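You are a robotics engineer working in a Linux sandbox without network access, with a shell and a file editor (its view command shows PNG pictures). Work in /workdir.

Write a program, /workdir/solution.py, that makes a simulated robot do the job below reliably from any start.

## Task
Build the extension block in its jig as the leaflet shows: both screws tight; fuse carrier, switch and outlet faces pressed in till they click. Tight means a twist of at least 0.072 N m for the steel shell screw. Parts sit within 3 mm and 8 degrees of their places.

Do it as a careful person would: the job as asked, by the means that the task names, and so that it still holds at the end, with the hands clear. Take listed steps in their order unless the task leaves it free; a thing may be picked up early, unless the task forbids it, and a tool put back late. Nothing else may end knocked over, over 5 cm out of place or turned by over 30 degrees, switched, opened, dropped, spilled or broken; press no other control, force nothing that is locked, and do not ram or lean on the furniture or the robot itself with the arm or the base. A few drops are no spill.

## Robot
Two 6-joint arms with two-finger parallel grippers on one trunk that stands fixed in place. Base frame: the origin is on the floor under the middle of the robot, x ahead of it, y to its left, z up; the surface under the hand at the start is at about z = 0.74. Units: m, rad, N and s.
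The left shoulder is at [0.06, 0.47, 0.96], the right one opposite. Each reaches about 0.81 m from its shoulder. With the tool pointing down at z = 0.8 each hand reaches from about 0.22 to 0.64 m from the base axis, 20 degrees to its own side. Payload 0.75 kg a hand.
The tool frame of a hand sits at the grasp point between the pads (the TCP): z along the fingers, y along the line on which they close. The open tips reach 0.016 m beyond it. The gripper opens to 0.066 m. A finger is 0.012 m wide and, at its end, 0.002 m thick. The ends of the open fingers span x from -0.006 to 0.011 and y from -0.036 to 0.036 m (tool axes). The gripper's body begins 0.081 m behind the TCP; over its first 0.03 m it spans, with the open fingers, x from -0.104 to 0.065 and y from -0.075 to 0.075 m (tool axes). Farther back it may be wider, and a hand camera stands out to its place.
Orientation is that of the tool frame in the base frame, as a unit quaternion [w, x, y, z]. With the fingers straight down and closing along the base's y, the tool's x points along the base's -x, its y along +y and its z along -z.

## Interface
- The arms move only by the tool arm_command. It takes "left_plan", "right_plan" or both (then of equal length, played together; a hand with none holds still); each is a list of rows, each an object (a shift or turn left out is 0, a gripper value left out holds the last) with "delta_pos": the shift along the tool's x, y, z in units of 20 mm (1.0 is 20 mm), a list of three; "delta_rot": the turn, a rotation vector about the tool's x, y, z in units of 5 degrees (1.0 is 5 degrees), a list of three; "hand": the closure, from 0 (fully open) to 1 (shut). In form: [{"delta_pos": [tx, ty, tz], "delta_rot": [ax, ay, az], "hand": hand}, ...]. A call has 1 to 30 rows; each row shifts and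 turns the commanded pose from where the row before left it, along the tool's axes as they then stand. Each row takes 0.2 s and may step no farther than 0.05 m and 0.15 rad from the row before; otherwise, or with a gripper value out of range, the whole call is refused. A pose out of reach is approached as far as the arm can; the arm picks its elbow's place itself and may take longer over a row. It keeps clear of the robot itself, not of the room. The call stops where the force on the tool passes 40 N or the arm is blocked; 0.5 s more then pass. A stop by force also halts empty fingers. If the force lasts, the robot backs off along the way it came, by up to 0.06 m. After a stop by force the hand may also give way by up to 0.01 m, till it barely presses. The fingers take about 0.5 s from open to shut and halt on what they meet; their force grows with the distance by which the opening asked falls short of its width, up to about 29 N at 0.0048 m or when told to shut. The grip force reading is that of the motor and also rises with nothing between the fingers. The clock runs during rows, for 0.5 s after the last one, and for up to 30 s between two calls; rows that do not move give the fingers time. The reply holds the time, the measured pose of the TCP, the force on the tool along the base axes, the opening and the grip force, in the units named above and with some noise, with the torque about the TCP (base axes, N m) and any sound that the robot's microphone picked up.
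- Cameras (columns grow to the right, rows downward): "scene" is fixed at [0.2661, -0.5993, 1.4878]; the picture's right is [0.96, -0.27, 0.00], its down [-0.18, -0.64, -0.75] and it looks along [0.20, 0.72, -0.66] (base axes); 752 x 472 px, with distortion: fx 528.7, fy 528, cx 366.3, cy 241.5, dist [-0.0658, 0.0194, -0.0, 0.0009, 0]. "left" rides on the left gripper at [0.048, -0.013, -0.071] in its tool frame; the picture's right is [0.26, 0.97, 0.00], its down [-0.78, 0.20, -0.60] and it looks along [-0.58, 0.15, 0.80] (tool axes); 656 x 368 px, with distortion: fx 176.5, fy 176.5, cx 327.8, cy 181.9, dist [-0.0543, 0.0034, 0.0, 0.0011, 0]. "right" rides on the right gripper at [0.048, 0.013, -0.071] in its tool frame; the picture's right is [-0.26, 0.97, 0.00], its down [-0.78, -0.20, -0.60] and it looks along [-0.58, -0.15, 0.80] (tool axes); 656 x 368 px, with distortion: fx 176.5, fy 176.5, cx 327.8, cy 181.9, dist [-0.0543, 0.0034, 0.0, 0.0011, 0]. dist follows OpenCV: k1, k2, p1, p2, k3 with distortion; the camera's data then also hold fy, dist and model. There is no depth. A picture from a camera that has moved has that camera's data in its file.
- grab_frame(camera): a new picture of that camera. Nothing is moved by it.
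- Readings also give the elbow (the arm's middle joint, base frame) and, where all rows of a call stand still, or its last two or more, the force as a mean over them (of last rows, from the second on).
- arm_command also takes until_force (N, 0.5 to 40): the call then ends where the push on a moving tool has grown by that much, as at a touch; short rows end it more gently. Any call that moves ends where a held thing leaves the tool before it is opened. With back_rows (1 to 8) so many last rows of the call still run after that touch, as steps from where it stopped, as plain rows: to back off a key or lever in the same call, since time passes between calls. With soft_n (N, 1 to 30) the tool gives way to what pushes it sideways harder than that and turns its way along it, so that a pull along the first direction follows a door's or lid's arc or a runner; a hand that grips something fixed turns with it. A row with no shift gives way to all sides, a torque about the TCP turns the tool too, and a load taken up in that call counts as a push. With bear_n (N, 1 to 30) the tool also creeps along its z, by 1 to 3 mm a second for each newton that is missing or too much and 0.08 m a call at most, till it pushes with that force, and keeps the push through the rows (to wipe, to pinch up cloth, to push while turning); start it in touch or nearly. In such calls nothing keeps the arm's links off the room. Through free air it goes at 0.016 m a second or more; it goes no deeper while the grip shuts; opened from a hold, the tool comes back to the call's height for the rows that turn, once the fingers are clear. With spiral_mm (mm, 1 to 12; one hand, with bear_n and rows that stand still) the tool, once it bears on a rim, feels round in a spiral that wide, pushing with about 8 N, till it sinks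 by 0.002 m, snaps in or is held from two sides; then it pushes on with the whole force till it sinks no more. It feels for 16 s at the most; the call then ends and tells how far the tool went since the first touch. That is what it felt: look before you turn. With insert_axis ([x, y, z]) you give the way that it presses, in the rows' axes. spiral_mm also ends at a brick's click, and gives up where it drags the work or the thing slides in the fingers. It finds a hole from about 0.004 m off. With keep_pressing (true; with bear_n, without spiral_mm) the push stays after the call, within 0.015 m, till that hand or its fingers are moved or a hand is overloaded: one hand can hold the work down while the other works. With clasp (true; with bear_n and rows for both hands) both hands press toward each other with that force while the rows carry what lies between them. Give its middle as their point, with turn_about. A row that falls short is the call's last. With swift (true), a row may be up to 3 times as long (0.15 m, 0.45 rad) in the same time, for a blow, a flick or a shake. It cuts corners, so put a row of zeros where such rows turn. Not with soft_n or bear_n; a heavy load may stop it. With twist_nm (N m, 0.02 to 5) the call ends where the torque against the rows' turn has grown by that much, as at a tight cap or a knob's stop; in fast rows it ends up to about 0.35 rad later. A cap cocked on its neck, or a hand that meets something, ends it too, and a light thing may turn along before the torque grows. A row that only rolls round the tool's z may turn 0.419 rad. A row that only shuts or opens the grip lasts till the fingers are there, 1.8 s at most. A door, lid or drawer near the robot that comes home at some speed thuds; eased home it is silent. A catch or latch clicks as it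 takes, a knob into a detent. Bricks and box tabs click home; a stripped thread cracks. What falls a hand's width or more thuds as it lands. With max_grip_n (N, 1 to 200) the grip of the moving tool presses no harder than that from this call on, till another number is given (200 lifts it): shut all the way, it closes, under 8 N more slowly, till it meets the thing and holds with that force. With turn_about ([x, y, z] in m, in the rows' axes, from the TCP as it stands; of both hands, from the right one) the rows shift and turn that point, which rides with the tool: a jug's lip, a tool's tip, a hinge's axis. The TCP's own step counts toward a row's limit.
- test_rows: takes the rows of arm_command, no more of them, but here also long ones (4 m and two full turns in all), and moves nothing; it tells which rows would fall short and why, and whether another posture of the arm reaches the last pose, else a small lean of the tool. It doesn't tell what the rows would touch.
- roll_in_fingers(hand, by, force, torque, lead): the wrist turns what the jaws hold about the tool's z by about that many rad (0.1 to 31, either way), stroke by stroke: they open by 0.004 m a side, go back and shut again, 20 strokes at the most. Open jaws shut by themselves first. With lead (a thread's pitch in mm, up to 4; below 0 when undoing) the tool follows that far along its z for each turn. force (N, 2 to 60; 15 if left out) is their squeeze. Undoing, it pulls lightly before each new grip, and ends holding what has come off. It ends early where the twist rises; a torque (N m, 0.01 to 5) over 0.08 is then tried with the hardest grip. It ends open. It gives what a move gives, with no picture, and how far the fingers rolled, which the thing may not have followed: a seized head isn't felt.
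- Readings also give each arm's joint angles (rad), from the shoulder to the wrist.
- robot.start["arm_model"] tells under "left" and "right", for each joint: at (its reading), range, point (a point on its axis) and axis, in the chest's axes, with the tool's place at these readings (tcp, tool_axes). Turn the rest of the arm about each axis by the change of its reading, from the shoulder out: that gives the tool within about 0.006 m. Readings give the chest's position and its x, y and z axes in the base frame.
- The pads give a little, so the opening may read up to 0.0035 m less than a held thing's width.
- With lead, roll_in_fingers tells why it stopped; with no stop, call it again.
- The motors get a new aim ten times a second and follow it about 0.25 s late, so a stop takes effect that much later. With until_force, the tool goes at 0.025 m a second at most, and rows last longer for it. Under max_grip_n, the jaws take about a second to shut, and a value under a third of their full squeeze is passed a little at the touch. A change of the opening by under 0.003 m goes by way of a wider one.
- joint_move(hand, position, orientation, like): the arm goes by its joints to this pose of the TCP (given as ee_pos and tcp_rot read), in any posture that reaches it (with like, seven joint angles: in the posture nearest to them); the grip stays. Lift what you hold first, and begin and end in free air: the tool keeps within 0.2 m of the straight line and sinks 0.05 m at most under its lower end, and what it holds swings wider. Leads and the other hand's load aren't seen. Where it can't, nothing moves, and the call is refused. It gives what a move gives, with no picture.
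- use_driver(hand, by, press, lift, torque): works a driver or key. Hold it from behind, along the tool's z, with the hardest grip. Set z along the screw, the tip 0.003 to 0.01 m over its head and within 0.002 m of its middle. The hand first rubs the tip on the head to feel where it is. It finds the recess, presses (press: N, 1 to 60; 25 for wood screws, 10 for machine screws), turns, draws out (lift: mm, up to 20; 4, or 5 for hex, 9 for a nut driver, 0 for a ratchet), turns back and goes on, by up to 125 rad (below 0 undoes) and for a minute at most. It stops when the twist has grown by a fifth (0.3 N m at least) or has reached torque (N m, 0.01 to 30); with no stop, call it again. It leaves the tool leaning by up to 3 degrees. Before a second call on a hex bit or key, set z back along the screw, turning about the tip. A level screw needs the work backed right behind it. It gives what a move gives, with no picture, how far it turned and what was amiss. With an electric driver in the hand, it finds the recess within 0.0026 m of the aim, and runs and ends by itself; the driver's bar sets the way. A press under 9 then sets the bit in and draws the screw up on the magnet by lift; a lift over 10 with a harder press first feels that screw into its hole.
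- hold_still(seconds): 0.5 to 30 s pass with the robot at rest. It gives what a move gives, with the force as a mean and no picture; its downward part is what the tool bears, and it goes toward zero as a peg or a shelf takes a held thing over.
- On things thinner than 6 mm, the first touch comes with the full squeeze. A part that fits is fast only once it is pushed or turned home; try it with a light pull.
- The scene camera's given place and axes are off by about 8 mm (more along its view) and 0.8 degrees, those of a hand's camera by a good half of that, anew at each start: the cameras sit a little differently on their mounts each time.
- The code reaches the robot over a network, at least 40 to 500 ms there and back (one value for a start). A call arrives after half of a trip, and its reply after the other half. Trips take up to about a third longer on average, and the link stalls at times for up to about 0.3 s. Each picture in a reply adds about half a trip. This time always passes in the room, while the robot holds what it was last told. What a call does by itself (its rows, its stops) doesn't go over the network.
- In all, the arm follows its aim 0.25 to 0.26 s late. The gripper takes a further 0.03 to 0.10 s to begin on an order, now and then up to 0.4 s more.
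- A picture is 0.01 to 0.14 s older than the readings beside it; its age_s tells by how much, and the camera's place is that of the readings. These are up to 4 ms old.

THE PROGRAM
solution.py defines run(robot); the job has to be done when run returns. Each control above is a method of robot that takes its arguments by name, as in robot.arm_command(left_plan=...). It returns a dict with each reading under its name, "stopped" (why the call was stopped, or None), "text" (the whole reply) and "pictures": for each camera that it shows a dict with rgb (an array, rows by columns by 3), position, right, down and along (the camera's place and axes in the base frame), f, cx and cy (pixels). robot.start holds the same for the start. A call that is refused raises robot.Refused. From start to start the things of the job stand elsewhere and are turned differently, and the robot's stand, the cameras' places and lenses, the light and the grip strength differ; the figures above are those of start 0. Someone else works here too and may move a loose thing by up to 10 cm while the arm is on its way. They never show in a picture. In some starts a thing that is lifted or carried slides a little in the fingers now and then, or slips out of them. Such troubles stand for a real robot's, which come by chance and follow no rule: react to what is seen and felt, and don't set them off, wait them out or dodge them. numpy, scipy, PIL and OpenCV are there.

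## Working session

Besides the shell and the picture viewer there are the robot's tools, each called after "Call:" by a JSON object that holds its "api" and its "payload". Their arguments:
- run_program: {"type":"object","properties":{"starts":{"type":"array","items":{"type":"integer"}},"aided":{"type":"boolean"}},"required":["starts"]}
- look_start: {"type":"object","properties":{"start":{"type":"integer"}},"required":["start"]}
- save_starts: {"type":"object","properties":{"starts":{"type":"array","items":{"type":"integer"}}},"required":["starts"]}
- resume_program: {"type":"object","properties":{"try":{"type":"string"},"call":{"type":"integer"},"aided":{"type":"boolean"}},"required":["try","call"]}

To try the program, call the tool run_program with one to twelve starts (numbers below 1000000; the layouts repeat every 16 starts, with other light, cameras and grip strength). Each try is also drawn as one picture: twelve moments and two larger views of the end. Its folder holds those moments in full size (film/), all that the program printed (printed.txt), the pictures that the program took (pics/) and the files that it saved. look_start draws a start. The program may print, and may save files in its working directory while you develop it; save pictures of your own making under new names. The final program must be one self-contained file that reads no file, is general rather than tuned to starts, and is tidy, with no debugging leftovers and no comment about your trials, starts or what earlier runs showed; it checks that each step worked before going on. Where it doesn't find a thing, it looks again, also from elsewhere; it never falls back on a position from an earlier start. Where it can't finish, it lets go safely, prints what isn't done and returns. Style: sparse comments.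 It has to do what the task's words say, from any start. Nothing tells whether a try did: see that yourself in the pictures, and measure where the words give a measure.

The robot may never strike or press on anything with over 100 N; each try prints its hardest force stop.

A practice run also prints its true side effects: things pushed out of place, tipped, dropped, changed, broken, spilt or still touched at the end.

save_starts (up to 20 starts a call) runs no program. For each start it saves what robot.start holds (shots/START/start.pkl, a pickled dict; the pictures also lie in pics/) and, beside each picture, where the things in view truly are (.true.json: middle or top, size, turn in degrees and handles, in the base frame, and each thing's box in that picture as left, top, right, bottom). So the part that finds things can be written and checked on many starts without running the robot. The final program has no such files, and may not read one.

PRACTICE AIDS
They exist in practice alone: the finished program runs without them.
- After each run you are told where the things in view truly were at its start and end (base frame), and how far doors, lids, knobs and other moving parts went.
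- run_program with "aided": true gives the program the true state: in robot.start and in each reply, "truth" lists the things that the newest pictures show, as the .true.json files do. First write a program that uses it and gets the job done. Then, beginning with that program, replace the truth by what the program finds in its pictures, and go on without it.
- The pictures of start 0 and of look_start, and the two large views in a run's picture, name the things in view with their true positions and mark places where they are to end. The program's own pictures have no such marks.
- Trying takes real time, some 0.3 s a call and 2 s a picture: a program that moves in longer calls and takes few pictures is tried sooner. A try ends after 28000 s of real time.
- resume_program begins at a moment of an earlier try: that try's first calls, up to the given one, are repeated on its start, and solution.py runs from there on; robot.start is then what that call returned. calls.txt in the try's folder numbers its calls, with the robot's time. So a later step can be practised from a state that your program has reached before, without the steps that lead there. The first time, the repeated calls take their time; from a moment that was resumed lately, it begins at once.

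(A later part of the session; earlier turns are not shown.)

```bash
cd /workdir; cat src/50_survey.py; sed -n 36,50p src/60_handling.py; sed -n 95,155p src/00_geometry.py
```

```text
# ---------------------------------------------------------------- finding the board, calibrating, looking around

USUAL_JIG = at(550, 20, 752, -90 * DEG)
AREA = ((-320, 320), (-285, 190))
DOUBT = np.r_[np.tile([.025] * 3 + [.06] * 3 + [.0006] * 3 + [.004] * 3, 2), .1, .1, .002, .1]


def find_mat(view):
    """The jig's pose from one picture, without more than a rough idea of where it stands."""
    cell = 8
    xs, ys = np.arange(-520, 521, cell), np.arange(-380, 301, cell)
    ground = np.stack([*np.meshgrid(xs, ys), np.zeros((len(ys), len(xs)))], -1) * MM
    fits = []
    for yaw in np.arange(-12, 13, 4) * DEG:
        frame = USUAL_JIG @ at(yaw=yaw)
        points = apply(frame, ground)
        green = np.where(sample(view.channel('green'), view.project(points)) > .06, 1., -1.) * view.sees(points)
        inner, outer = (cv2.boxFilter(green, -1, ((MAT[2] + rim) // cell | 1, (MAT[3] + rim) // cell | 1), normalize=False)
                        for rim in (0, 80))
        score = (3 * inner - 2 * outer) - 1e3 * (norm(ground - [0, MAT[1] * MM, 0]) > .2)
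        row, column = np.unravel_index(score.argmax(), score.shape)
        fits.append((score.max(), frame @ at(xs[column], ys[row] - MAT[1])))
    results = []
    for _, T in sorted(fits, key=lambda f: -f[0])[:3]:
        results.append(fit([MAT_SHAPE], T, [view], (25, 25, 15, 4, 4, 4), (24, 18, 12, 8, 5, 3)))
    return max(results, key=lambda r: r.score)


class Survey:
    """Keeps the arms calibrated against the board and plans where to look from."""

    def __init__(self, robot):
        self.arms = {side: Arm(robot, side) for side in SHOULDER}
        self.jig = self.home = USUAL_JIG
        self.views, self.solution = [], np.zeros(len(DOUBT))
        self.leaflet, self.leaflet_doubt = at(20, 110, -6), 110

    def furniture(self, sunk=0):
        home, jig, half = self.home, self.jig, 212 + self.leaflet_doubt
        return ([STAND, block(home, (-900, 900), (-600, 500), (-100, -BOARD_THICKNESS - sunk), name='bench'),
                 block(home @ self.leaflet, (-half, half), (0, 195), (-6, 0), name='leaflet'),
                 block(home @ self.leaflet @ pose(LEAN), (-half, half), (0, 30), (0, 300), name='leaflet'),
                 block(home @ pose(LEAN, (0, .105, -.006)), (360, 800), (0, 30), (0, 300), name='leaflet'),
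                 block(home @ pose(LEAN, (0, .1, -.006)), (-770, -330), (0, 30), (0, 300), name='leaflet'),
                 block(home, (312, 850), (-170, 80), (-12, 0), name='neighbour'),
                 block(home, (350, 850), (-170, 80), (0, 40), name='neighbour'),
                 block(home, (-770, -330), (-150, 50), (-12, 0), name='neighbour'),
                 block(home, (-770, -348), (-150, 50), (0, 42), name='neighbour'),
                 around(jig, box(*BOARD, -20, -sunk), 'board')]
                + driver(home, 334, 24) + driver(jig, 237, -107)
                + [around(jig, solid, 'fixture') for solid in STOPS + FIXTURES[:2]])

    def obstacles(self):
        return Obstacles(self.furniture() + [block(self.jig, (-300, 330), (-280, 130), (0, 35))])

    def nearest_arm(self, point):
        return min(self.arms.values(), key=lambda arm: norm(point - SHOULDER[arm.side]))

    def park(self, but=None, margin=.02):
        for arm in self.arms.values():
            if arm is not but and norm(arm.T[:3, 3] - PARKED[arm.side][:3, 3]) > .05:
                self.travel(arm, inverse(arm.side, PARKED[arm.side]), None, margin)

    def go(self, arm, goal, opening=None, margin=.02):
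        self.park(arm, margin)
        self.travel(arm, goal, opening, margin)

    def travel(self, arm, goal, opening, margin):
        arm.correct(arm.usual_offset)
        obstacles = self.obstacles()
        way = arm.route(goal, obstacles, margin)
        if way is None:
            raise Trouble('no free way')
        arm.lag = np.zeros(6)
        if arm.play(arm.paced(way, obstacles), opening):
            raise Trouble('the arm was stopped on its way')

    def adopt(self, x):
        """x: joint offsets, camera mounts and the jig's pose, each in units of its doubt."""
        self.solution, x = x, x * DOUBT
        for arm, own in zip(self.arms.values(), x[:24].reshape(2, 12)):
            arm.usual_offset, arm.mount = own[:6], nudged(arm.seen_mount, own[6:], .016 * Z)
            arm.correct(arm.usual_offset)
        self.jig = self.home = nudged(USUAL_JIG, np.r_[x[24:27], 0, 0, x[27]])
        for view in self.views:
            view.arm.locate(view)

    def slopes(self):
        """How the jig moves, as each view has it, with the calibration's unknowns."""
        x, jig, cameras, columns = self.solution, self.jig, [view.T for view in self.views], []
        for change in np.eye(len(x)) * .01:
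            self.adopt(x + change)
            columns.append([gap(jig, T @ inv(view.T) @ self.jig) * 100 for T, view in zip(cameras, self.views)])
        self.adopt(x)
        return np.transpose(columns, (1, 2, 0))

    def calibrate(self, spans):
        """Brings the mat's and the lower shell's edges into place in all views at once."""
        slopes = self.slopes()
        for span in spans:
            terms = []
            for view, slope in zip(self.views, slopes):
                for shape in [MAT_SHAPE] + [LOWER] * (span < 7):
                    edges = shape.edges(self.jig, view)
                    if len(edges.points) > 5:
                        J, *rest = edge_terms(view, shape, self.jig, edges, span, self.jig[:3, 3])
                        terms.append((J @ slope, *rest))
            self.adopt(self.solution + pull_to_edges(terms, span, np.eye(len(DOUBT)) * 4, self.solution)[0])

    def start_from(self, view, jig):
        """Makes the calibration agree with the jig as the newest view shows it."""
        seen, weight = inv(view.T) @ jig, certainty((1, 1, 1, .5, .5, .5))
        for _ in range(3):
            slopes = self.slopes()
            info = np.eye(len(DOUBT)) + sum(slope.T @ weight @ slope for slope in slopes)
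            pull = slopes[-1].T @ weight @ gap(self.jig, view.T @ seen)
            self.adopt(self.solution + np.linalg.solve(info, pull - self.solution))

    def first_look(self, arm):
        sign = np.sign(SHOULDER[arm.side][1])
        for x, y, z, yaw, pitch in ((.44, .13, 1.05, 0, -25), (.4, .05, 1.08, 0, -35), (.36, .15, 1.08, 180, 0),
                                    (.45, .2, 1.08, -40, -30)):
            goal = inverse(arm.side, pose(downward(sign * yaw * DEG, pitch * DEG), [x, sign * y, z]))
            self.go(arm, goal, OPEN)
            pictures = [arm.picture]
            arm.look()
            arm.find_camera(pictures + [arm.picture])
            view = arm.view()
            found = find_mat(view)
            if found.score > .5:
                self.views.append(view)
                self.start_from(view, found.T)
                return self.calibrate((6, 4, 3))
        raise Trouble('the work board was not found')

    def sight(self, arm, q, points, obstacles):
        """Pixels per millimetre with which the camera would show each point."""
        view = View(arm.picture, forward(arm.side, q) @ arm.mount)
        view.range = arm.masks[min(arm.masks, key=lambda key: abs(key * MM - arm.opening))]
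        offset = view.T[:3, 3] - points
        sharp = view.K[0, 0] * MM / norm(offset) * np.sqrt(np.maximum(unit(offset)[:, 2], 0)) * view.sees(points)
        good = sharp > 0
        if good.any():
            sharp[good] *= ~obstacles.hide(view.T[:3, 3], points[good])
        return sharp

    def viewpoints(self, arm, targets, distances, count, margin):
        """Random free arm positions that have one of the targets in view."""
        obstacles, points, found = self.obstacles(), arm.points(), []
        for _ in range(40 * count):
            R = random_attitude()
            eye = arm.mount[:3, 3] + unit(Z + X * RANDOM.uniform(-.3, .1)) * RANDOM.uniform(*distances)
            q = inverse(arm.side, pose(R, targets[RANDOM.integers(len(targets))] - R @ eye))
            if comfortable(q) and obstacles.arm_clearance(arm.side, q, points) > margin:
                found.append(q)
                if len(found) == count:
                    break
        return found

    def tour(self, arm, points, count, distances, margin):
        """Goes to the places that show the points best, each from more than one side; yields at each."""
        options = self.viewpoints(arm, points, distances, 20 + 18 * count, margin)
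        if not options:
            return
        screens = Obstacles([b for b in self.obstacles().blocks if b.name in ('driver', 'shell', 'neighbour')])
        sights = np.minimum([self.sight(arm, q, points, screens) for q in options], .136 / distances[0]) ** 2
        sides = unit(np.array([(forward(arm.side, q) @ arm.mount)[:3, 3] for q in options]) - points.mean(0))
        best, fresh, chosen = np.zeros((2, len(points))), np.ones(len(options)), []
        for _ in range(min(count, len(options))):
            gain = (np.maximum(sights - best[0], 0) + .6 * (np.clip(sights, best[1], best[0]) - best[1]) + .1 * sights)
            k = np.argmax((gain.sum(1) + 1e-6) * fresh)
            chosen.append(options[k])
            best = np.sort(np.vstack([best, sights[k]]), 0)[:0:-1]
            fresh *= np.minimum(norm(sides - sides[k]) / .6, 1)
        while chosen:
            q = chosen.pop(int(np.argmin([norm((q - arm.goal) * [3, 3, 2, 1, 1, 1]) for q in chosen])))
            try:
                self.go(arm, q, OPEN, .85 * margin)
            except Trouble:
                continue
            yield

    def tour_half(self, arm):
        xs, ys = (np.arange(low + 20, high, 40) for low, high in AREA)
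        points = apply(self.home, np.array([[x, y, 0] for x in xs for y in ys]) * MM)
        mine = norm(points - SHOULDER[arm.side]) < norm(points - SHOULDER[arm.side] * [1, -1, 1]) + .05
        return self.tour(arm, points[mine], 7, (.16, .32), .04)

    def find_leaflet(self):
        shifts, fits = lattice((180, 48, 0), 4) @ self.home[:3, :3].T, []
        for yaw in -4, 0, 4:
            T = self.home @ at(0, 140, -6, yaw * DEG)
            T = shifted(T, shifts[edge_match(LEAFLET, T, self.views, shifts, 2., 60).argmax()])
            fits.append(fit([LEAFLET], T, self.views, (4, 4, 1, .5, .3, 3), (6, 4, 3)))
        found = max(fits, key=lambda found: found.score)
        note('leaflet', found.score, ((inv(self.home) @ found.T)[:3, 3] * 1e3).round())  #D
        if found.score > .4:
            self.leaflet, self.leaflet_doubt = inv(self.home) @ found.T, 0

    def scan(self):
        """Looks at the whole work area from several sides with both hands, calibrating on the way."""
        for arm in self.arms.values():
            self.first_look(arm)
            for done, _ in enumerate(self.tour_half(arm)):
                self.views.append(arm.look())
                self.calibrate((16, 10, 6) if done < 3 else (8, 4))
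        self.calibrate((4, 3, 2, 1.5))
        self.find_leaflet()


        for k, opening in enumerate(np.minimum(width + np.array(gaps), OPEN)):
            if shut > .001 and best[0] > .4 * k:
                clearances = near.distances(apply(T, hand_points(opening))).min(1)
                above = near.distances(apply(shifted(T, .015 * Z), hand_points(opening))).min()
                room, body = min(shut, clearances.min(), above), clearances[-len(HAND_POINTS):].min()
                cost = .4 * k + (max(.005 - room, 0) / .0025) ** 2 + (max(.015 - body, 0) / .008) ** 2
                best = min(best, (cost if room > .001 else np.inf, opening))
        return best

    def askew_grips(self, part):
        """Grips that are turned about the vertical from the part's sides; span is the part's width as they meet it."""
        grips, up = [], part.T[2, :3]
        for grip, skew in itertools.product(part.kind.grips, np.array([-36, -24, -12, 12, 24, 36]) * DEG):
            if abs(up @ grip.T[:3, 1]) < .15 and up @ grip.T[:3, 2] < -.5:
                T = nudged(grip.T, np.r_[0, 0, 0, up * skew], part.kind.middle)

# ---------------------------------------------------------------- arm kinematics

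SHOULDER = {'left': np.array([.06, .47, .96]), 'right': np.array([.06, -.47, .96])}
UPPER_ARM, FOREARM, HAND = np.array([.05955, 0, .3]), .3, .19975
LOWEST = np.array([-2.9, -1.7, .5, -2.9, .3, -2.95])
HIGHEST = np.array([2.9, 1.18, 2.9, 2.9, 2.12, 2.95])


def chain(side, q):
    """Tool pose, elbow, wrist and joint axes."""
    waist = rot(Z * q[0])
    elbow = SHOULDER[side] + waist @ rot(Y * q[1]) @ UPPER_ARM
    forearm = waist @ rot(Y * (q[1] + q[2])) @ rot(Z * q[3])
    wrist = elbow + FOREARM * forearm[:, 2]
    R = forearm @ rot(Y * q[4]) @ rot(Z * q[5])
    axes = np.array([Z, waist[:, 1], waist[:, 1], forearm[:, 2], forearm[:, 1], R[:, 2]])
    return pose(R, wrist + HAND * R[:, 2]), elbow, wrist, axes


def forward(side, q):
    return chain(side, q)[0]


def jacobian(side, q, point):
    _, elbow, wrist, axes = chain(side, q)
    origins = np.array([SHOULDER[side], SHOULDER[side], elbow, wrist, wrist, wrist])
    return np.c_[np.cross(axes, point - origins), axes].T


def inverse(side, T):
    """Joint angles for a tool pose or an array of them; beyond reach the elbow comes out straight."""
    w = T[..., :3, 3] - HAND * T[..., :3, 2] - SHOULDER[side]
    length, crank = norm(UPPER_ARM), np.arctan2(UPPER_ARM[0], UPPER_ARM[2])
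    bend = np.arccos(np.clip((norm(w) ** 2 - length ** 2 - FOREARM ** 2) / (2 * length * FOREARM), -1, 1))
    waist = np.arctan2(w[..., 1], w[..., 0])
    lift = (np.arctan2(norm(w[..., :2]), w[..., 2]) - crank
            - np.arctan2(FOREARM * np.sin(bend), length + FOREARM * np.cos(bend)))
    c, s, C, S = np.cos(waist), np.sin(waist), np.cos(lift + bend + crank), np.sin(lift + bend + crank)
    M = np.stack([c * C, s * C, -S, -s, c, 0 * c, c * S, s * S, C], -1).reshape(*w.shape, 3) @ T[..., :3, :3]
    return np.stack([waist, lift, bend + crank, np.arctan2(M[..., 1, 2], M[..., 0, 2]),
                     np.arccos(np.clip(M[..., 2, 2], -1, 1)), np.arctan2(M[..., 2, 1], -M[..., 2, 0])], -1)


def allowed(q):
    return ((q > LOWEST) & (q < HIGHEST)).all(-1)


def comfortable(q):
    return allowed(q) and q[2] > .6 and q[4] > .5


def awkwardness(side, T):
    """The cost of working at each tool pose: near the ends of the joints' ranges or with the hand aslant."""
    q = inverse(side, T)
    bend, wrist, roll, slant = q[..., 2], q[..., 4], np.abs(q[..., 5]), 1 + T[..., 2, 2]
    excess = [3 * (.85 - bend), 12 * (.66 - bend), 4 * (bend - 2.1), 4 * (.65 - wrist), 2 * (roll - 2.5)]
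    possible = allowed(q) & (bend > .54) & (wrist > .4) & (roll < 2.8) & (slant < .5)
    return np.where(possible, np.maximum(excess, 0).sum(0) + 4 * slant, np.inf)
```

```bash
cd /workdir; ls runs | tail -20; cat runs/027*/log.txt | cut -c1-200 | head -150
```

```text
020_start11
020_start14
020_start2
020_start3
020_start5
020_start9
021_start17
021_start20
021_start22
021_start23
021_start24
021_start28
021_start29
021_start31
022_start23
023_start23
024_start23
025_start23
026_start23
027_start23
[6 1375s c1]    look 0.76 334 [ 0.1  0.   0.6  1.5 -2.8  0.7]
[10 1383s c1] driver right 31.4 [ 0.8 -1.  -1.  -1.5 -3.7 -5.1] drv [ 237. -108.] z4 t2
[15 1396s c1]    look 0.67 606 [ 1.  -1.6 -0.9  4.7  6.3  0.1]
[19 1409s c2]    look 0.68 308 [ 0.7  2.   2.5 -9.3  6.8 -2.8]
[19 1409s c2]   watch 0.62 [ 0.7 -0.5  0. ] from [-98.  34.  78.]
[21 1414s c2]    look 0.66 297 [ 1.1  2.8  1.9 -8.2 12.2 -7.3]
[21 1414s c2]   watch 0.38 [0.1 0.2 0. ] from [-49.  80.  60.]
[23 1418s c2]    look 0.7 295 [ 1.5  1.5  0.2 -5.7 15.7 -0.6]
[23 1418s c2]   watch 0.58 [ 0.2 -0.7 -0. ] from [ 18. 108.  81.]
[23 1418s c3]  tip 0.5 [-1.3  2.2 12.9] local [ -0.7  -4.1 161. ]
[26 1425s c3]    peck [0.0, 0.0, 5.0, 0.0] -> [1.3, 1.7, 8.1, 0.1] miss [1.0, 1.3, 1.2, 0.0] 834.28 drv [81.  1.] z44 t4
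[27 1427s c3]    peck [0.0, 0.0, 2.5, 0.0] -> [1.2, -0.2, 2.7, 0.0] miss [1.7, 1.2, 1.3, 0.0] 834.33 drv [83.  1.] z38 t4
[28 1430s c3]    peck [0.0, 0.0, 2.5, 0.0] -> [-1.7, 0.5, 0.6, -0.0] miss [0.7, 1.5, 0.8, 0.0] 834.63 drv [83. -1.] z36 t4
[29 1433s c3]    peck [0.0, 0.0, 2.5, 0.0] -> [0.8, -0.8, 2.8, 0.1] miss [1.2, 1.0, 0.8, 0.0] 833.74 drv [82.  2.] z38 t3
[30 1436s c3]    peck [0.0, 0.0, 2.5, 0.0] -> [0.1, -1.6, 4.1, -0.2] miss [1.2, 0.0, 1.3, 0.0] 834.18 drv [83.  2.] z40 t3
[31 1438s c3]    peck [0.0, 0.0, 2.5, 0.0] -> [-0.9, 0.8, 3.8, -0.1] miss [0.7, 0.5, 1.7, 0.0] 834.23 drv [81.  1.] z39 t3
[32 1441s c3]    peck [0.0, 0.0, 2.5, 0.0] -> [0.7, 1.0, 3.5, 0.2] miss [1.2, 1.1, 2.0, 0.0] 834.01 drv [81.  2.] z39 t3
[33 1442s c3] set [1.6, 1.2, 2.6, 0.1] drv [81.  2.] z38 t3
[34 1444s c3]   twist 9 0.11 lag 10 [-0.3 -0.1 -0. ] 31.6 10.0 drv [81.  2.] z38 t3
[35 1445s c3]   twist 17 0.07 lag 5 [-0.4  0.1 -0.1] 31.6 2.0 drv [81.  1.] z38 t3
[36 1446s c3]   twist 26 0.12 lag 4 [-0.1 -0.2 -0.1] 31.6 -7.0 drv [81.  1.] z38 t3
[37 1448s c3]   twist 34 0.07 lag 7 [ 0.2 -0.3 -0.1] 31.5 -15.0 drv [81.  1.] z38 t3
[38 1449s c3]   twist 43 0.1 lag 10 [ 0.1 -0.8 -0.1] 31.5 -23.0 drv [81. -0.] z38 t3
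[39 1450s c3]   twist 52 0.11 lag 8 [ 0.1 -0.8 -0.1] 31.5 -32.0 drv [81. -1.] z38 t3
[40 1452s c3]   twist 60 0.12 lag 10 [ 0.  -0.7 -0.3] 31.5 -40.0 drv [81. -1.] z38 t3
[41 1453s c3]   twist 69 0.13 lag 10 [-0.4 -1.1 -0.3] 31.5 -48.0 drv [81. -2.] z38 t3
[42 1454s c3]   twist 77 0.08 lag 8 [-0.1 -1.  -0. ] 31.5 -57.0 drv [80. -2.] z38 t2
[43 1456s c3]   twist 86 0.08 lag 11 [-0.2 -1.  -0.1] 31.5 -65.0 drv [79. -2.] z38 t2
[44 1457s c3]   twist 95 0.05 lag 8 [-0.5 -0.1 -0.3] 31.5 -73.0 drv [79. -3.] z38 t2
[45 1459s c3]   twist 103 0.09 lag 8 [-0.5  0.9 -0.4] 31.5 -82.0 drv [78. -3.] z38 t1
[46 1460s c3]   twist 112 0.07 lag 12 [-0.6  2.1 -0.4] 31.5 -90.0 drv [77. -4.] z38 t1
[47 1461s c3]   twist 120 0.15 lag 11 [-0.   1.7 -0.4] 31.5 -98.0 drv [77. -4.] z38 t1
[48 1462s c3]   twist 129 0.07 lag 8 [-0.6  0.5 -0.4] 31.5 -106.0 drv [77. -4.] z38 t1
[49 1464s c3]   twist 138 0.11 lag 5 [-0.2  0.9 -0.4] 31.5 -114.0 drv [76. -4.] z38 t1
[50 1465s c3]   twist 146 0.11 lag 5 [-1.6  1.  -1.1] 31.5 -115.0 drv [76. -5.] z37 t1
[51 1466s c3]   twist 155 0.09 lag 10 [-2.9 -0.4 -5.3] 31.5 -115.0 drv [76. -6.] z33 t0
[52 1468s c3]   twist 163 0.09 lag 5 [-3.  -1.3 -5.2] 31.5 -115.0 drv [76. -5.] z33 t0
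[53 1469s c3]   twist 172 0.05 lag 9 [-3.7 -1.4 -5.4] 31.5 -115.0 drv [76. -5.] z33 t0
[54 1470s c3]   twist 180 0.08 lag 6 [-2.4 -0.5 -6.3] 31.5 -115.0 drv [74. -4.] z32 t0
[55 1471s c3]   twist 189 0.08 lag 6 [-2.3 -0.6 -7.2] 31.5 -115.0 drv [74. -4.] z32 t1
[56 1473s c3]   twist 198 0.06 lag 8 [-2.5 -0.3 -7.7] 31.5 -115.0 drv [74. -4.] z31 t1
[57 1474s c3]   twist 206 0.08 lag 12 [-3.4 -0.6 -8. ] 31.0 -115.0 drv [74. -4.] z31 t1
[58 1475s c3]   twist 215 0.05 lag 11 [-2.5 -0.9 -7.5] 31.0 -115.0 drv [74. -2.] z31 t1
[59 1476s c3]   twist 223 0.07 lag 9 [-2.9 -1.9 -7.3] 31.0 -115.0 drv [75. -2.] z31 t1
[60 1478s c3]   twist 232 0.09 lag 9 [-3.  -1.  -7.3] 31.0 -115.0 drv [74. -1.] z31 t1
[61 1479s c3]   twist 241 0.11 lag 9 [-3.3 -0.8 -7.1] 31.0 -115.0 drv [74. -1.] z31 t2
[62 1480s c3]   twist 249 0.08 lag 12 [-2.6 -0.9 -7.2] 31.0 -115.0 drv [74. -0.] z31 t2
[63 1482s c3]   twist 258 0.09 lag 8 [-2.5 -1.3 -7.8] 31.0 -115.0 drv [75. -1.] z31 t2
[64 1483s c3]   twist 266 0.06 lag 8 [-3.  -0.9 -7.6] 31.0 -115.0 drv [75. -0.] z31 t2
[65 1484s c3]   twist 275 0.07 lag 7 [-2.3 -0.8 -7. ] 31.0 -115.0 drv [76. -0.] z31 t2
[66 1486s c3]   twist 284 0.09 lag 12 [-3.7 -1.5 -6.7] 31.0 -115.0 drv [77. -0.] z31 t2
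[67 1487s c3]   twist 292 0.1 lag 9 [-3.5 -0.8 -3.6] 31.0 -115.0 drv [77. -0.] z35 t2
[73 1503s c3]    look 0.62 295 [ 1.1  0.6 -0.5 -3.1 -1.9  1.7]
[75 1508s c3]    peck [0.0, 0.0, 6.0, 0.0] -> [-0.3, -0.7, 5.6, -0.0] miss [-0.2, -0.5, -0.2, 0.0] 728.36 drv [ 235. -112.] z62 t2
[76 1511s c3]    peck [0.0, 0.0, 4.0, 0.0] -> [0.6, 0.4, 3.3, 0.1] miss [0.2, -0.2, -0.4, 0.0] 728.17 drv [ 236. -112.] z59 t2
[77 1513s c3]    peck [0.0, 0.0, -7.0, 0.0] -> [-9.0, -2.2, 1.3, 0.1] miss [0.2, -0.2, -0.4, 0.0] 727.97 drv [ 232. -109.] z57 t1
[78 1516s c3]    peck [-1.3, 1.1, 6.0, 0.0] -> [-1.7, 1.6, 6.8, 0.1] miss [-0.1, 0.2, -0.1, 0.0] 728.43 drv [ 234. -109.] z63 t2
[79 1519s c3]    peck [-1.3, 1.1, 4.0, 0.0] -> [-1.8, 1.5, 2.9, 0.1] miss [-0.5, 0.4, -0.6, 0.0] 727.14 drv [ 234. -110.] z59 t2
[80 1522s c3]    peck [-1.3, 1.1, -7.0, 0.0] -> [-3.0, 3.1, -6.9, 0.1] miss [-0.5, 0.4, -0.6, 0.0] 725.8 drv [ 235. -108.] z49 t2
[81 1525s c3] returned [-1.7, 3.6, -48.4, -0.2] drv [ 236. -108.] z8 t2
[85 1529s c3]    felt [-2.6 -1.7  0.  -0.2]
[85 1529s c3] returned [-4.5, 3.1, -52.8, -0.3] drv [ 236. -108.] z3 t2
[88 1535s c3] returned drv [ 236. -106.] z3 t2
[93 1548s c3]    look 0.65 270 [-0.8  0.1 -0.4  3.6  0.   2. ]
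[97 1556s c4] driver right 29.0 [-0.1  0.4  0.1  1.1 -0.7 -9.2] drv [ 237. -108.] z3 t2
[102 1568s c4]    look 0.67 104 [-0.2 -1.3  1.  -1.4  0.2 -1.2]
[106 1579s c4]    look 0.5 436 [ 0.5  2.   0.9 -8.8  4.8 -4.9]
[106 1579s c4]   watch 0.74 [ 0.3 -0.3  0. ] from [-112.    0.   77.]
[109 1591s c4]    look 0.6 291 [ 1.   2.4 -0.3 -6.8  4.7 -6.1]
[109 1591s c4]   watch 0.78 [-0.  -0.7  0. ] from [-67.  81.  78.]
[111 1596s c5]    look 0.66 313 [ 1.4  1.9 -0.7 -2.6 11.  -0.8]
[111 1596s c5]   watch 0.74 [-0.4 -0.9 -0. ] from [  4. 108.  73.]
[111 1596s c5]  tip 0.51 [-1.8 -4.9  7.7] local [-146.1   -0.8   -3.8]
[112 1600s c5]    peck [0.0, 0.0, 5.0, 0.0] -> [-0.5, 2.4, 2.5, 0.3] miss [-0.3, 1.8, -1.0, 0.0] 797.7 drv [-101.   -1.] z35 t4
[113 1603s c5]    peck [0.0, 0.0, 2.5, 0.0] -> [0.0, 0.1, 1.2, -0.0] miss [-0.3, 1.8, -1.4, 0.0] 797.24 drv [-102.    1.] z34 t4
[114 1605s c5] set [1.0, -0.3, -1.4, 0.2] drv [-102.    1.] z31 t4
[120 1619s c5]    look 0.56 295 [ 1.1  1.5  0.4  2.2 -0.5 -4.7]
[124 1626s c5] driver left 32.7 [-0.4 -0.8  1.  -1.4  1.9  2.9] drv [-102.    1.] z31 t4
[126 1630s c5]   twist 9 0.05 lag 4 [ 2.  -0.1 -0.4] 32.7 138.0 drv [-101.    2.] z31 t4
[127 1631s c5]   twist 17 0.04 lag 8 [ 3.6 -0.5 -0.4] 32.7 138.0 drv [-101.    3.] z31 t5
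[128 1632s c5]   twist 26 0.08 lag 10 [ 4.6 -1.2 -0.6] 32.6 138.0 drv [-100.    2.] z31 t5
[129 1634s c5]   twist 34 0.08 lag 9 [ 5.2 -2.2 -0.8] 32.6 138.0 drv [-99.   2.] z31 t5
[130 1635s c5]   twist 43 0.08 lag 3 [ 4.1 -2.6 -1.3] 32.6 139.0 drv [-100.   -0.] z30 t5
[131 1636s c5]   twist 52 0.23 lag 9 [ 2.  -1.7 -1.4] 32.6 136.0 drv [-101.    2.] z30 t5
[132 1638s c5]   twist 60 0.27 lag 10 [ 0.4  0.1 -1.3] 32.6 127.0 drv [-101.    1.] z30 t5
[133 1639s c6]   twist 69 0.34 lag 10 [ 0.7  0.9 -1.4] 32.6 119.0 drv [-101.    1.] z30 t5
[134 1640s c6]   twist 77 0.42 lag 19 [ 0.5  1.1 -1.4] 32.6 111.0 drv [-101.    1.] z30 t5
[135 1642s c6]   twist 86 0.42 lag 17 [-0.2  1.1 -1. ] 32.7 103.0 drv [-101.    1.] z30 t5
[136 1643s c6]   twist 95 0.36 lag 14 [-1.6  0.7 -1.1] 31.9 100.0 drv [-102.   -0.] z30 t6
[137 1644s c6]   twist 103 0.58 lag 20 [-0.3  1.7 -1.1] 31.3 96.0 drv [-102.   -0.] z30 t6
[138 1646s c6]   twist 112 0.63 lag 25 [-0.6  0.8 -1. ] 31.3 88.0 drv [-102.   -0.] z30 t6
[139 1647s c6]   twist 120 0.64 lag 24 [-0.5  1.2 -1. ] 31.3 81.0 drv [-102.   -1.] z30 t6
[140 1648s c6]   twist 129 0.77 lag 30 [-0.9  0.9 -0.8] 31.3 73.0 drv [-102.   -1.] z30 t6
[148 1668s c6]    look 0.56 207 [ 0.9  0.7 -0.8 -0.1 -2.7  1.2]
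[150 1673s c6]    peck [0.0, 0.0, 6.0, 0.0] -> [-0.9, -0.3, 4.8, 0.8] miss [-0.7, -0.3, -0.5, 0.0] 133.05 drv [237. -99.] z63 t4
[151 1675s c6]    peck [0.0, 0.0, 4.0, 0.0] -> [-0.6, -1.9, 4.3, -0.1] miss [-1.1, -1.7, -0.3, 0.0] 132.86 drv [236. -98.] z63 t4
[152 1678s c6]    peck [0.0, 0.0, -7.0, 0.0] -> [2.0, -0.4, -1.8, -0.1] miss [-1.1, -1.7, -0.3, 0.0] 133.19 drv [ 236. -100.] z57 t4
[153 1681s c6]    peck [-1.3, 1.1, 6.0, 0.0] -> [-1.0, 2.6, 5.7, 1.8] miss [-1.0, -0.6, -0.5, 0.0] 133.41 drv [ 239. -102.] z64 t4
[154 1684s c6]    peck [-1.3, 1.1, 4.0, 0.0] -> [-1.1, 0.8, 3.9, 1.6] miss [-0.8, -0.9, -0.5, 0.0] 132.93 drv [ 238. -100.] z63 t4
[155 1687s c6]    peck [-1.3, 1.1, -7.0, 0.0] -> [-0.9, 0.4, -6.3, 1.8] miss [-0.8, -0.9, -0.5, 0.0] 133.43 drv [ 239. -100.] z52 t4
[156 1690s c6] returned [-0.5, -0.4, -45.6, 0.0] drv [240. -98.] z13 t4
[163 1697s c6] returned [-1.5, -2.0, -55.9, -0.1] drv [241. -97.] z3 t4
[166 1703s c6] returned drv [241. -97.] z3 t4
```

```bash
cd /workdir; for d in runs/01[6-9]* runs/02[01]*; do echo "$d: $(grep -c . $d/log.txt) $(grep '>>' $d/log.txt | grep -v 'snap\|pop' | cut -c1-130 | head -4 | tr '\n' '|')"; done 2>/dev/null | cut -c1-420; grep -h TROUBLE runs/02[01]*/log.txt | sed 's/.*TROUBLE//' | sort | uniq -c | sort -rn
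```

```text
runs/016_start5: 444 [328 1926s c24]    >> arm_command stopped in row 5 (left hand): the held thing left the tool; the commanded pose is now the measur|[500 2311s c47]    >> roll_in_fingers the twist at the wrist rose to the torque asked for fingers rolled: 1.222 strokes: 2 stopped|[504 2387s c48]    >> roll_in_fingers the grip shut on nothing fingers rolled: 0.0 strokes: 0 stopped: the grip shut on nothing|[522 2508
runs/017_start5: 231 
runs/018_start5: 330 
runs/019_start13: 663 
runs/019_start14: 426 
runs/019_start7: 455 
runs/019_start9: 503 [296 772s c159]    >> arm_command stopped in row 3 (right hand): the held thing left the tool; the commanded pose is now the measu|
runs/020_start0: 731 [795 1712s c245]    >> arm_command stopped in row 20 (left hand): the torque grew by the amount asked; the commanded pose is now t|[845 1884s c246]    >> arm_command stopped in row 8 (left hand): the torque grew by the amount asked; the commanded pose is now th|[943 2165s c248]    >> arm_command stopped in row 19 (right hand): the torque grew by the amount asked; the commanded pose is now |[961 2
runs/020_start10: 930 [1180 2949s c308]    >> arm_command stopped in row 13 (right hand): the held thing left the tool; the commanded pose is now the me|
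runs/020_start11: 407 [272 590s c109]    >> arm_command stopped in row 6 (left hand): the held thing left the tool; the commanded pose is now the measur|
runs/020_start14: 1260 [531 1060s c93]    >> arm_command stopped in row 20 (left hand): the torque grew by the amount asked; the commanded pose is now th|[572 1205s c94]    >> arm_command stopped in row 20 (left hand): the torque grew by the amount asked; the commanded pose is now th|[599 1313s c94]    >> arm_command stopped in row 15 (left hand): the torque grew by the amount asked; the commanded pose is now th|[609
runs/020_start2: 1529 [421 872s c147]    >> arm_command  stops so far: 1, the hardest at 40 N|[422 873s c147]    >> arm_command  stops so far: 1, the hardest at 40 N|[423 874s c147]    >> arm_command  stops so far: 1, the hardest at 40 N|[424 876s c147]    >> arm_command  stops so far: 1, the hardest at 40 N|
runs/020_start3: 2463 [113 310s c115]    >> arm_command stopped in row 6 (right hand): the force on the tool passed its limit at 40 N (the readings are |[114 313s c115]    >> arm_command stopped in row 15 (right hand): the force on the tool passed its limit at 40 N (the readings are|[115 314s c115]    >> arm_command  stops so far: 2, the hardest at 40 N|[116 315s c115]    >> arm_command  stops so far: 2, the hardest 
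runs/020_start5: 607 [624 1320s c95]    >> arm_command stopped in row 3 (left hand): the torque grew by the amount asked; the commanded pose is now the|[773 1803s c98]    >> arm_command stopped in row 16 (right hand): the torque grew by the amount asked; the commanded pose is now t|
runs/020_start9: 635 [630 1358s c154]    >> arm_command stopped in row 17 (left hand): the torque grew by the amount asked; the commanded pose is now t|[671 1507s c154]    >> arm_command stopped in row 8 (left hand): the torque grew by the amount asked; the commanded pose is now th|[828 1975s c158]    >> arm_command stopped in row 6 (right hand): the torque grew by the amount asked; the commanded pose is now t|
runs/021_start17: 755 [702 1316s c84]    >> arm_command stopped in row 16 (right hand): the held thing left the tool; the commanded pose is now the meas|
runs/021_start20: 672 [1000 1795s c52]    >> arm_command stopped in row 3 (right hand): the held thing left the tool; the commanded pose is now the meas|
runs/021_start22: 185 
runs/021_start23: 606 
runs/021_start24: 648 [97 245s c39]    >> arm_command stopped in row 28 (left hand): the held thing left the tool; the commanded pose is now the measure|
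runs/021_start28: 721 
runs/021_start29: 715 
runs/021_start31: 650 
     11  the outlet face is not where it was
     10  the board could not be taken hold of
      9  no way to grip the upper shell
      8  no way to grip the contact strip
      6  the screw is not where it was
      6  no way to grip the screw
      4  the upper shell found no rim
      4  the screw is not in its seat
      4  the screw is not held as it should be
      4  the planned grip does not suit the upper shell
      4  the cord sleeve does not go in
      3  the fuse carrier does not go in
      2  the switch is not where it was
      2  the planned grip does not suit the fuse carrier
      2  the outlet face is not held as it should be
      2  the outlet face found no rim
      2  the cord sleeve is not held as it should be
      2  the arm was stopped on its way
      1  the upper shell is not where it was
      1  the switch is not held as it should be
      1  the switch does not go in
      1  the switch does not click
      1  the screw is not tight
      1  the screw does not go in
      1  the planned grip does not suit the switch
      1  the outlet face does not go in
      1  the fuse carrier is not held as it should be
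      1  the fuse carrier found no rim
      1  the cord sleeve is not where it was
      1  the contact strip is not in its seat
      1  the contact strip is not held as it should be
```

```bash
cd /workdir; awk '/pick screw/{f=1} f' runs/021_start17/log.txt | grep -v 'look\|lower' | cut -c1-190 | head -90
```

```text
[138 299s c39] pick screw right cost 0.52 0.03 tilt 7.48 q [ 0.964  0.689  1.541 -0.162  0.932  1.784]
[143 311s c39]   refit screw 1.1 0.45 0.69 [-0.1  0.5 -0.  -1.5  1.  12.5] err [ 1.  1. -0.] tilt 0/0 yaw 169/-161.0
[147 316s c39]   at [ 0.2  0.  -0.6  0.9 -1.4  1.4]
[148 318s c39]   width 7.7 [ 0.2  1.1 -0.6  5.7  1.1  7.8]
[161 339s c40]    felt [-2.6 -1.   0. ]
[161 339s c40] set down screw [135. -60.   0.] [ 0.1 -0.5 -0.3  0.3  4.3  1.4] 1
[164 343s c40]    err [ 2.  2. -0.] tilt 0/0 yaw -60/-30.0
[179 385s c41] review outlet face 0.86 err [ 0.  0. -0.] tilt 0/0 yaw -90/-90.0
[179 385s c42] review outlet face 0.85 err [ 1. -1. -0.] tilt 0/0 yaw -90/90.0
[179 385s c42] review outlet face 0.83 err [-1. -1. -0.] tilt 0/0 yaw 180/0.0
[179 385s c42] review fuse carrier 0.86 err [-0. -0. -0.] tilt 0/0 yaw -166/-165.0
[179 385s c42] review switch 0.72 err [-0.  0. -0.] tilt 0/0 yaw 89/-90.0
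[179 385s c42] review contact strip 0.72 err [-0. -0.  1.] tilt 0/0 yaw 90/-90.0
[179 385s c42] review contact strip 0.75 err [-0. -0.  1.] tilt 0/0 yaw 90/-90.0
[179 385s c42] review upper shell 0.73 err [ 0. -0. -0.] tilt 0/0 yaw -90/-90.0
[179 385s c42] review cord sleeve 0.69 err [-0. -0.  0.] tilt 0/0 yaw 161/162.0
[179 385s c42] review screw 0.46 err [ 2.  2. -0.] tilt 0/0 yaw -60/-30.0
[179 385s c42] review screw 0.58 err [  19. -147.  -12.] tilt 0/0 yaw 159/-30.0
[190 408s c43] handle left 0.16 [-248.4    0.    17. ] 14.5 [ 0.4  0.1  1.4  7.6 -2.7  0.3]
[199 423s c43] handle right 4.04 [185.007 -33.     17.636] 28.0 [-0.2  0.7  0.   2.7  1.9  4.7]
[201 425s c43]  slide [-2.5 -1.1  0.2] [-3.3 -0.3  0. ] [[-5.4, -0.2, -2.5], [-5.5, -0.1, -2.5]] [[19.9, -4.5, -4.6], [19.5, 7.4, -3.0]] [None, None]
[203 428s c43]  slide [-2.  -1.5  0.1] [-2.5 -0.6 -0.2] [[-5.7, -0.4, -2.5], [-5.9, -0.2, -2.5]] [[17.0, -2.8, -2.8], [20.4, 8.2, -3.3]] [None, None]
[205 430s c43]  slide [-1.9 -1.4  0.1] [-3.3 -0.3 -0.1] [[-6.0, -0.6, -2.5], [-6.4, -0.2, -2.5]] [[17.4, -2.2, -4.0], [19.7, 8.0, -2.5]] [None, None]
[207 433s c43]  slide [-1.2 -1.4  0.2] [-1.8  0.   0.1] [[-6.1, -0.8, -2.5], [-6.6, -0.2, -2.5]] [[17.6, -2.3, -3.7], [18.8, 7.6, -4.5]] [None, None]
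[209 435s c43]  slide [-2.  -0.6  0.2] [-1.2  0.4 -0.1] [[-6.4, -0.9, -2.5], [-6.8, -0.2, -2.5]] [[17.3, -1.8, 0.6], [19.6, 7.6, 0.2]] [None, None]
[211 438s c43]  slide [-1.5  0.  -0. ] [-1.7  0.5 -0.1] [[-6.7, -0.9, -2.5], [-7.1, -0.1, -2.5]] [[16.9, -2.4, 0.2], [19.2, 5.8, -0.3]] [None, None]
[213 441s c43]  slide [-0.9 -0.   0.3] [-2.5  0.1 -0.1] [[-6.8, -0.9, -2.5], [-7.4, -0.1, -2.5]] [[16.4, -3.2, -0.4], [19.5, 5.7, -0.4]] [None, None]
[215 443s c43]  slide [-0.7 -0.2  0.2] [-1.4  0.1 -0. ] [[-6.9, -0.9, -2.5], [-7.6, -0.0, -2.5]] [[16.8, -1.2, 0.3], [18.3, 5.9, -0.4]] [None, None]
[217 446s c43]  slide [-1.3 -0.1  0.3] [-0.4  0.4  0.1] [[-7.1, -1.0, -2.5], [-7.7, 0.0, -2.5]] [[14.4, -2.0, 0.2], [18.0, 5.3, -0.1]] [None, None]
[219 448s c43]  slide [-1.   0.3  0.2] [-0.7  0.2 -0.1] [[-7.2, -0.9, -2.5], [-7.8, 0.0, -2.5]] [[16.5, -2.7, 0.1], [18.6, 5.1, 0.0]] [None, None]
[221 451s c43]  slide [-1.6  0.2  0.1] [-0.4  0.1  0. ] [[-7.5, -0.9, -2.5], [-7.8, 0.1, -2.5]] [[16.3, -2.5, -0.5], [16.9, 4.3, 0.1]] [None, None]
[223 453s c43]  slide [-0.9  0.   0.2] [-0.1 -0.2  0.1] [[-7.6, -0.9, -2.5], [-7.9, 0.0, -2.5]] [[15.1, -1.4, -0.2], [17.5, 4.9, 0.4]] [None, None]
[225 456s c43]  slide [0.6 0.1 0. ] [ 0.2 -0.8  0.1] [[-7.5, -0.9, -2.5], [-7.8, -0.1, -2.5]] [[15.6, -2.6, 0.7], [16.2, 4.6, 0.3]] [None, None]
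[227 458s c43]  slide [ 1.6 -0.  -0.1] [-0.8 -1.3 -0.1] [[-7.3, -0.9, -2.5], [-8.0, -0.3, -2.5]] [[13.8, -1.2, 0.6], [17.7, 6.1, 0.5]] [None, None]
[229 461s c43]  slide [-0.8 -0.1 -0.1] [-0.5 -1.   0.2] [[-7.4, -0.9, -2.5], [-8.0, -0.4, -2.5]] [[15.1, -1.1, 0.4], [16.7, 4.2, 0.2]] [None, None]
[231 463s c43]  slide [-0.6  0.4  0. ] [-0.2 -1.   0.2] [[-7.5, -0.8, -2.5], [-8.1, -0.6, -2.5]] [[15.9, -1.5, -0.2], [16.3, 5.5, 0.7]] [None, None]
[233 466s c43]  slide [ 0.9  0.4 -0.3] [ 0.5 -1.1  0.3] [[-7.4, -0.7, -2.5], [-8.0, -0.7, -2.5]] [[13.9, -2.7, 0.6], [15.9, 6.2, -0.1]] [None, None]
[235 468s c43]  slide [-0.3  0.6 -0.1] [ 0.2 -0.9  0.3] [[-7.4, -0.7, -2.5], [-8.0, -0.9, -2.5]] [[14.9, -2.6, -0.2], [15.9, 6.2, 0.8]] [None, None]
[248 506s c44] jig 0.51 [-1.9  0.4 -1.1 -4.2 -3.9  0.1]
[248 506s c44] CHECKPOINT near
[248 506s c45] plan contact strip 0.36
[248 506s c45] pick contact strip left cost 0.36 0.36 tilt 0.18 q [-0.563  0.519  1.827  0.004  0.795  0.996]
[253 518s c45]   refit contact strip 1.28 0.61 0.78 [ 0.   0.1 -0.2  0.4  0.4 -0.5] err [ 1. -0.  1.] tilt 0/0 yaw 90/-90.0
[258 524s c45]   at [-0.8  0.2 -1.1  7.3  1.   1.1]
[259 526s c45]   width 2.9 [-0.1  0.4 -0.9  9.7  4.2  2.3]
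[265 538s c45]   held contact strip 0.99 [ 0.3  0.3  0.   0.1 -0.1  0.2] err [-0.  0.  1.] tilt 0/0 yaw -90/90.0
[265 538s c45] CHECKPOINT carried
[267 542s c45]    peck [2.5, 0.0, 11.0, 0.0] -> [2.3, -1.6, 8.7, -0.2] miss [-0.1, -1.2, -0.9, -0.1] -809.02 true z 8 c [1, -2, 7] t 1
[268 544s c45]    peck [2.5, 0.0, 9.0, 0.0] -> [2.5, -0.0, 7.9, 0.2] miss [-0.1, -1.2, -1.4, -0.0] -809.2 true z 6 c [1, 1, 6] t 1
[269 547s c45]    peck [2.5, 0.0, 2.0, 0.0] -> [2.9, 0.3, 1.5, 0.2] miss [0.1, -1.0, -1.4, 0.1] -808.27 true z -0 c [2, 1, 0] t 1
[274 551s c45]    felt [-0.2 -1.4 -1.9  0.   0. ]
[275 552s c45]    landed [3.3, 1.1, -2.1, 0.0] true z -6 c [3, 1, -3] t 4
[277 555s c45]    edge [3.8, 0.9, -1.9, -0.2] true z -6 c [3, 1, -3] t 4
[279 558s c45]    edge [0.0, 0.0, -5.5, -0.1] true z -6 c [-1, -1, -7] t 0
[279 558s c45] IN contact strip [0.0, 0.0, -5.5, -0.1] true z -6 c [-1, -1, -7] t 0
[280 560s c45]    press 2 [0.1, 0.2, -5.5, -0.1] true z -6 c [-1, 1, -7] t 0 False
[281 561s c45]    press 4 [0.5, 0.6, -5.5, -0.1] true z -6 c [-1, 1, -7] t 0 False
[285 565s c46] DONE contact strip true [-37.  10.  12.] yaw 180 tilt 0 z [3, 22] 1.06 0.52 0.6 [ 0.5  0.6  0.6 -0.9  0.8  1.8]
[285 565s c46] SEATED contact strip true [-37.  10.  12.] yaw 180 tilt 0 z [3, 22] True
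[285 565s c46] CHECKPOINT contact strip
[285 565s c46] plan contact strip 0.36
[285 565s c46] pick contact strip left cost 0.36 0.36 tilt 0.3 q [-0.514  0.6    1.669  0.003  0.867  1.046]
[290 578s c46]   refit contact strip 1.29 0.63 0.78 [ 0.2 -0.3 -0.1  0.7  1.5  0.7] err [-0.  0.  1.] tilt 0/0 yaw 90/-90.0
[294 583s c46]   at [-0.3 -0.1  0.3 -0.4 -5.3  3.4]
[295 585s c46]   width 2.8 [-0.7  0.  -0.7 -0.1 -8.3  0.8]
[301 597s c46]   held contact strip 1.06 [-0.1  0.5  0.   0.   0.1  0.2] err [-0.  1.  1.] tilt 1/1 yaw -90/90.0
[301 597s c46] CHECKPOINT carried
[303 601s c46]    peck [2.5, 0.0, 11.0, 0.0] -> [-0.2, -1.4, 8.3, 0.1] miss [-2.1, -1.1, -1.1, 0.1] -839.2 true z 7 c [-1, -1, 7] t 0
[304 604s c46]    peck [2.5, 0.0, 9.0, 0.0] -> [2.3, 0.5, 7.9, -0.0] miss [-2.2, -0.7, -1.5, 0.1] -839.64 true z 7 c [2, 1, 7] t 0
[305 606s c46]    peck [2.5, 0.0, 2.0, 0.0] -> [3.1, 0.6, 1.6, -0.2] miss [-1.7, -0.3, -1.5, -0.1] -839.13 true z 1 c [3, 1, 0] t 0
[310 610s c46]    felt [-0.5 -1.4 -1.8 -0.1  0. ]
[311 611s c46]    landed [3.2, 1.3, -2.3, 0.1] true z -6 c [2, 1, -3] t 4
[313 615s c46]    edge [1.9, 1.1, -2.2, 0.3] true z -6 c [1, 1, -3] t 4
[315 618s c46]    edge [0.2, 0.3, -2.7, 0.2] true z -6 c [-1, 0, -4] t 4
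[317 620s c46]    edge [-0.3, 0.4, -5.7, 0.4] true z -6 c [-2, 1, -7] t 0
[317 620s c46] IN contact strip [-0.3, 0.4, -5.7, 0.4] true z -6 c [-2, 1, -7] t 0
[318 622s c46]    press 2 [-0.2, 0.5, -5.8, 0.4] true z -6 c [-1, 1, -7] t 0 False
[319 623s c46]    press 4 [0.0, 0.6, -5.8, 0.4] true z -6 c [-1, 1, -7] t 0 False
[323 627s c46] DONE contact strip true [-38.  -9.  12.] yaw 180 tilt 0 z [3, 22] 1.17 0.57 0.68 [ 0.3  1.   0.3 -1.2  0.5  3.5]
[323 627s c46] SEATED contact strip true [-38.  -9.  12.] yaw 180 tilt 0 z [3, 22] True
[323 627s c46] CHECKPOINT contact strip
[323 627s c46] plan switch 0.12
[323 627s c46] pick switch right cost 0.12 0.03 tilt 7.41 q [0.707 0.939 1.01  0.107 1.107 2.252]
[328 638s c47]   refit switch 1.47 0.53 0.73 [-4.3  4.5 -0.5  1.3 -0.  64.4] err [-1. -0. -0.] tilt 0/0 yaw 92/-88.0
[332 642s c47]   refit switch 1.54 0.59 0.75 [-0.1 -0.1 -0.2 -3.2  0.1  2.9] err [-1. -0. -1.] tilt 0/0 yaw 92/-88.0
[336 647s c47]   at [-0.2  0.5  0.9  6.7  7.7  2.7]
[337 648s c47]   width 24.8 [-0.7  0.5  0.6  6.6 10.7  0. ]
[342 655s c47] CHECKPOINT carried
[343 658s c47]    peck [2.6, 3.0, 11.0, 0.0] -> [2.6, 2.5, 10.6, 0.0] miss [0.0, -0.3, -0.2, 0.0] 880.97 true z 11 c [2, 2, 12] t 1
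[344 660s c47]    peck [2.6, 3.0, 9.0, 0.0] -> [1.8, 3.6, 8.1, -0.1] miss [-0.6, 0.1, -0.5, -0.0] 881.24 true z 8 c [2, 3, 10] t 1
```

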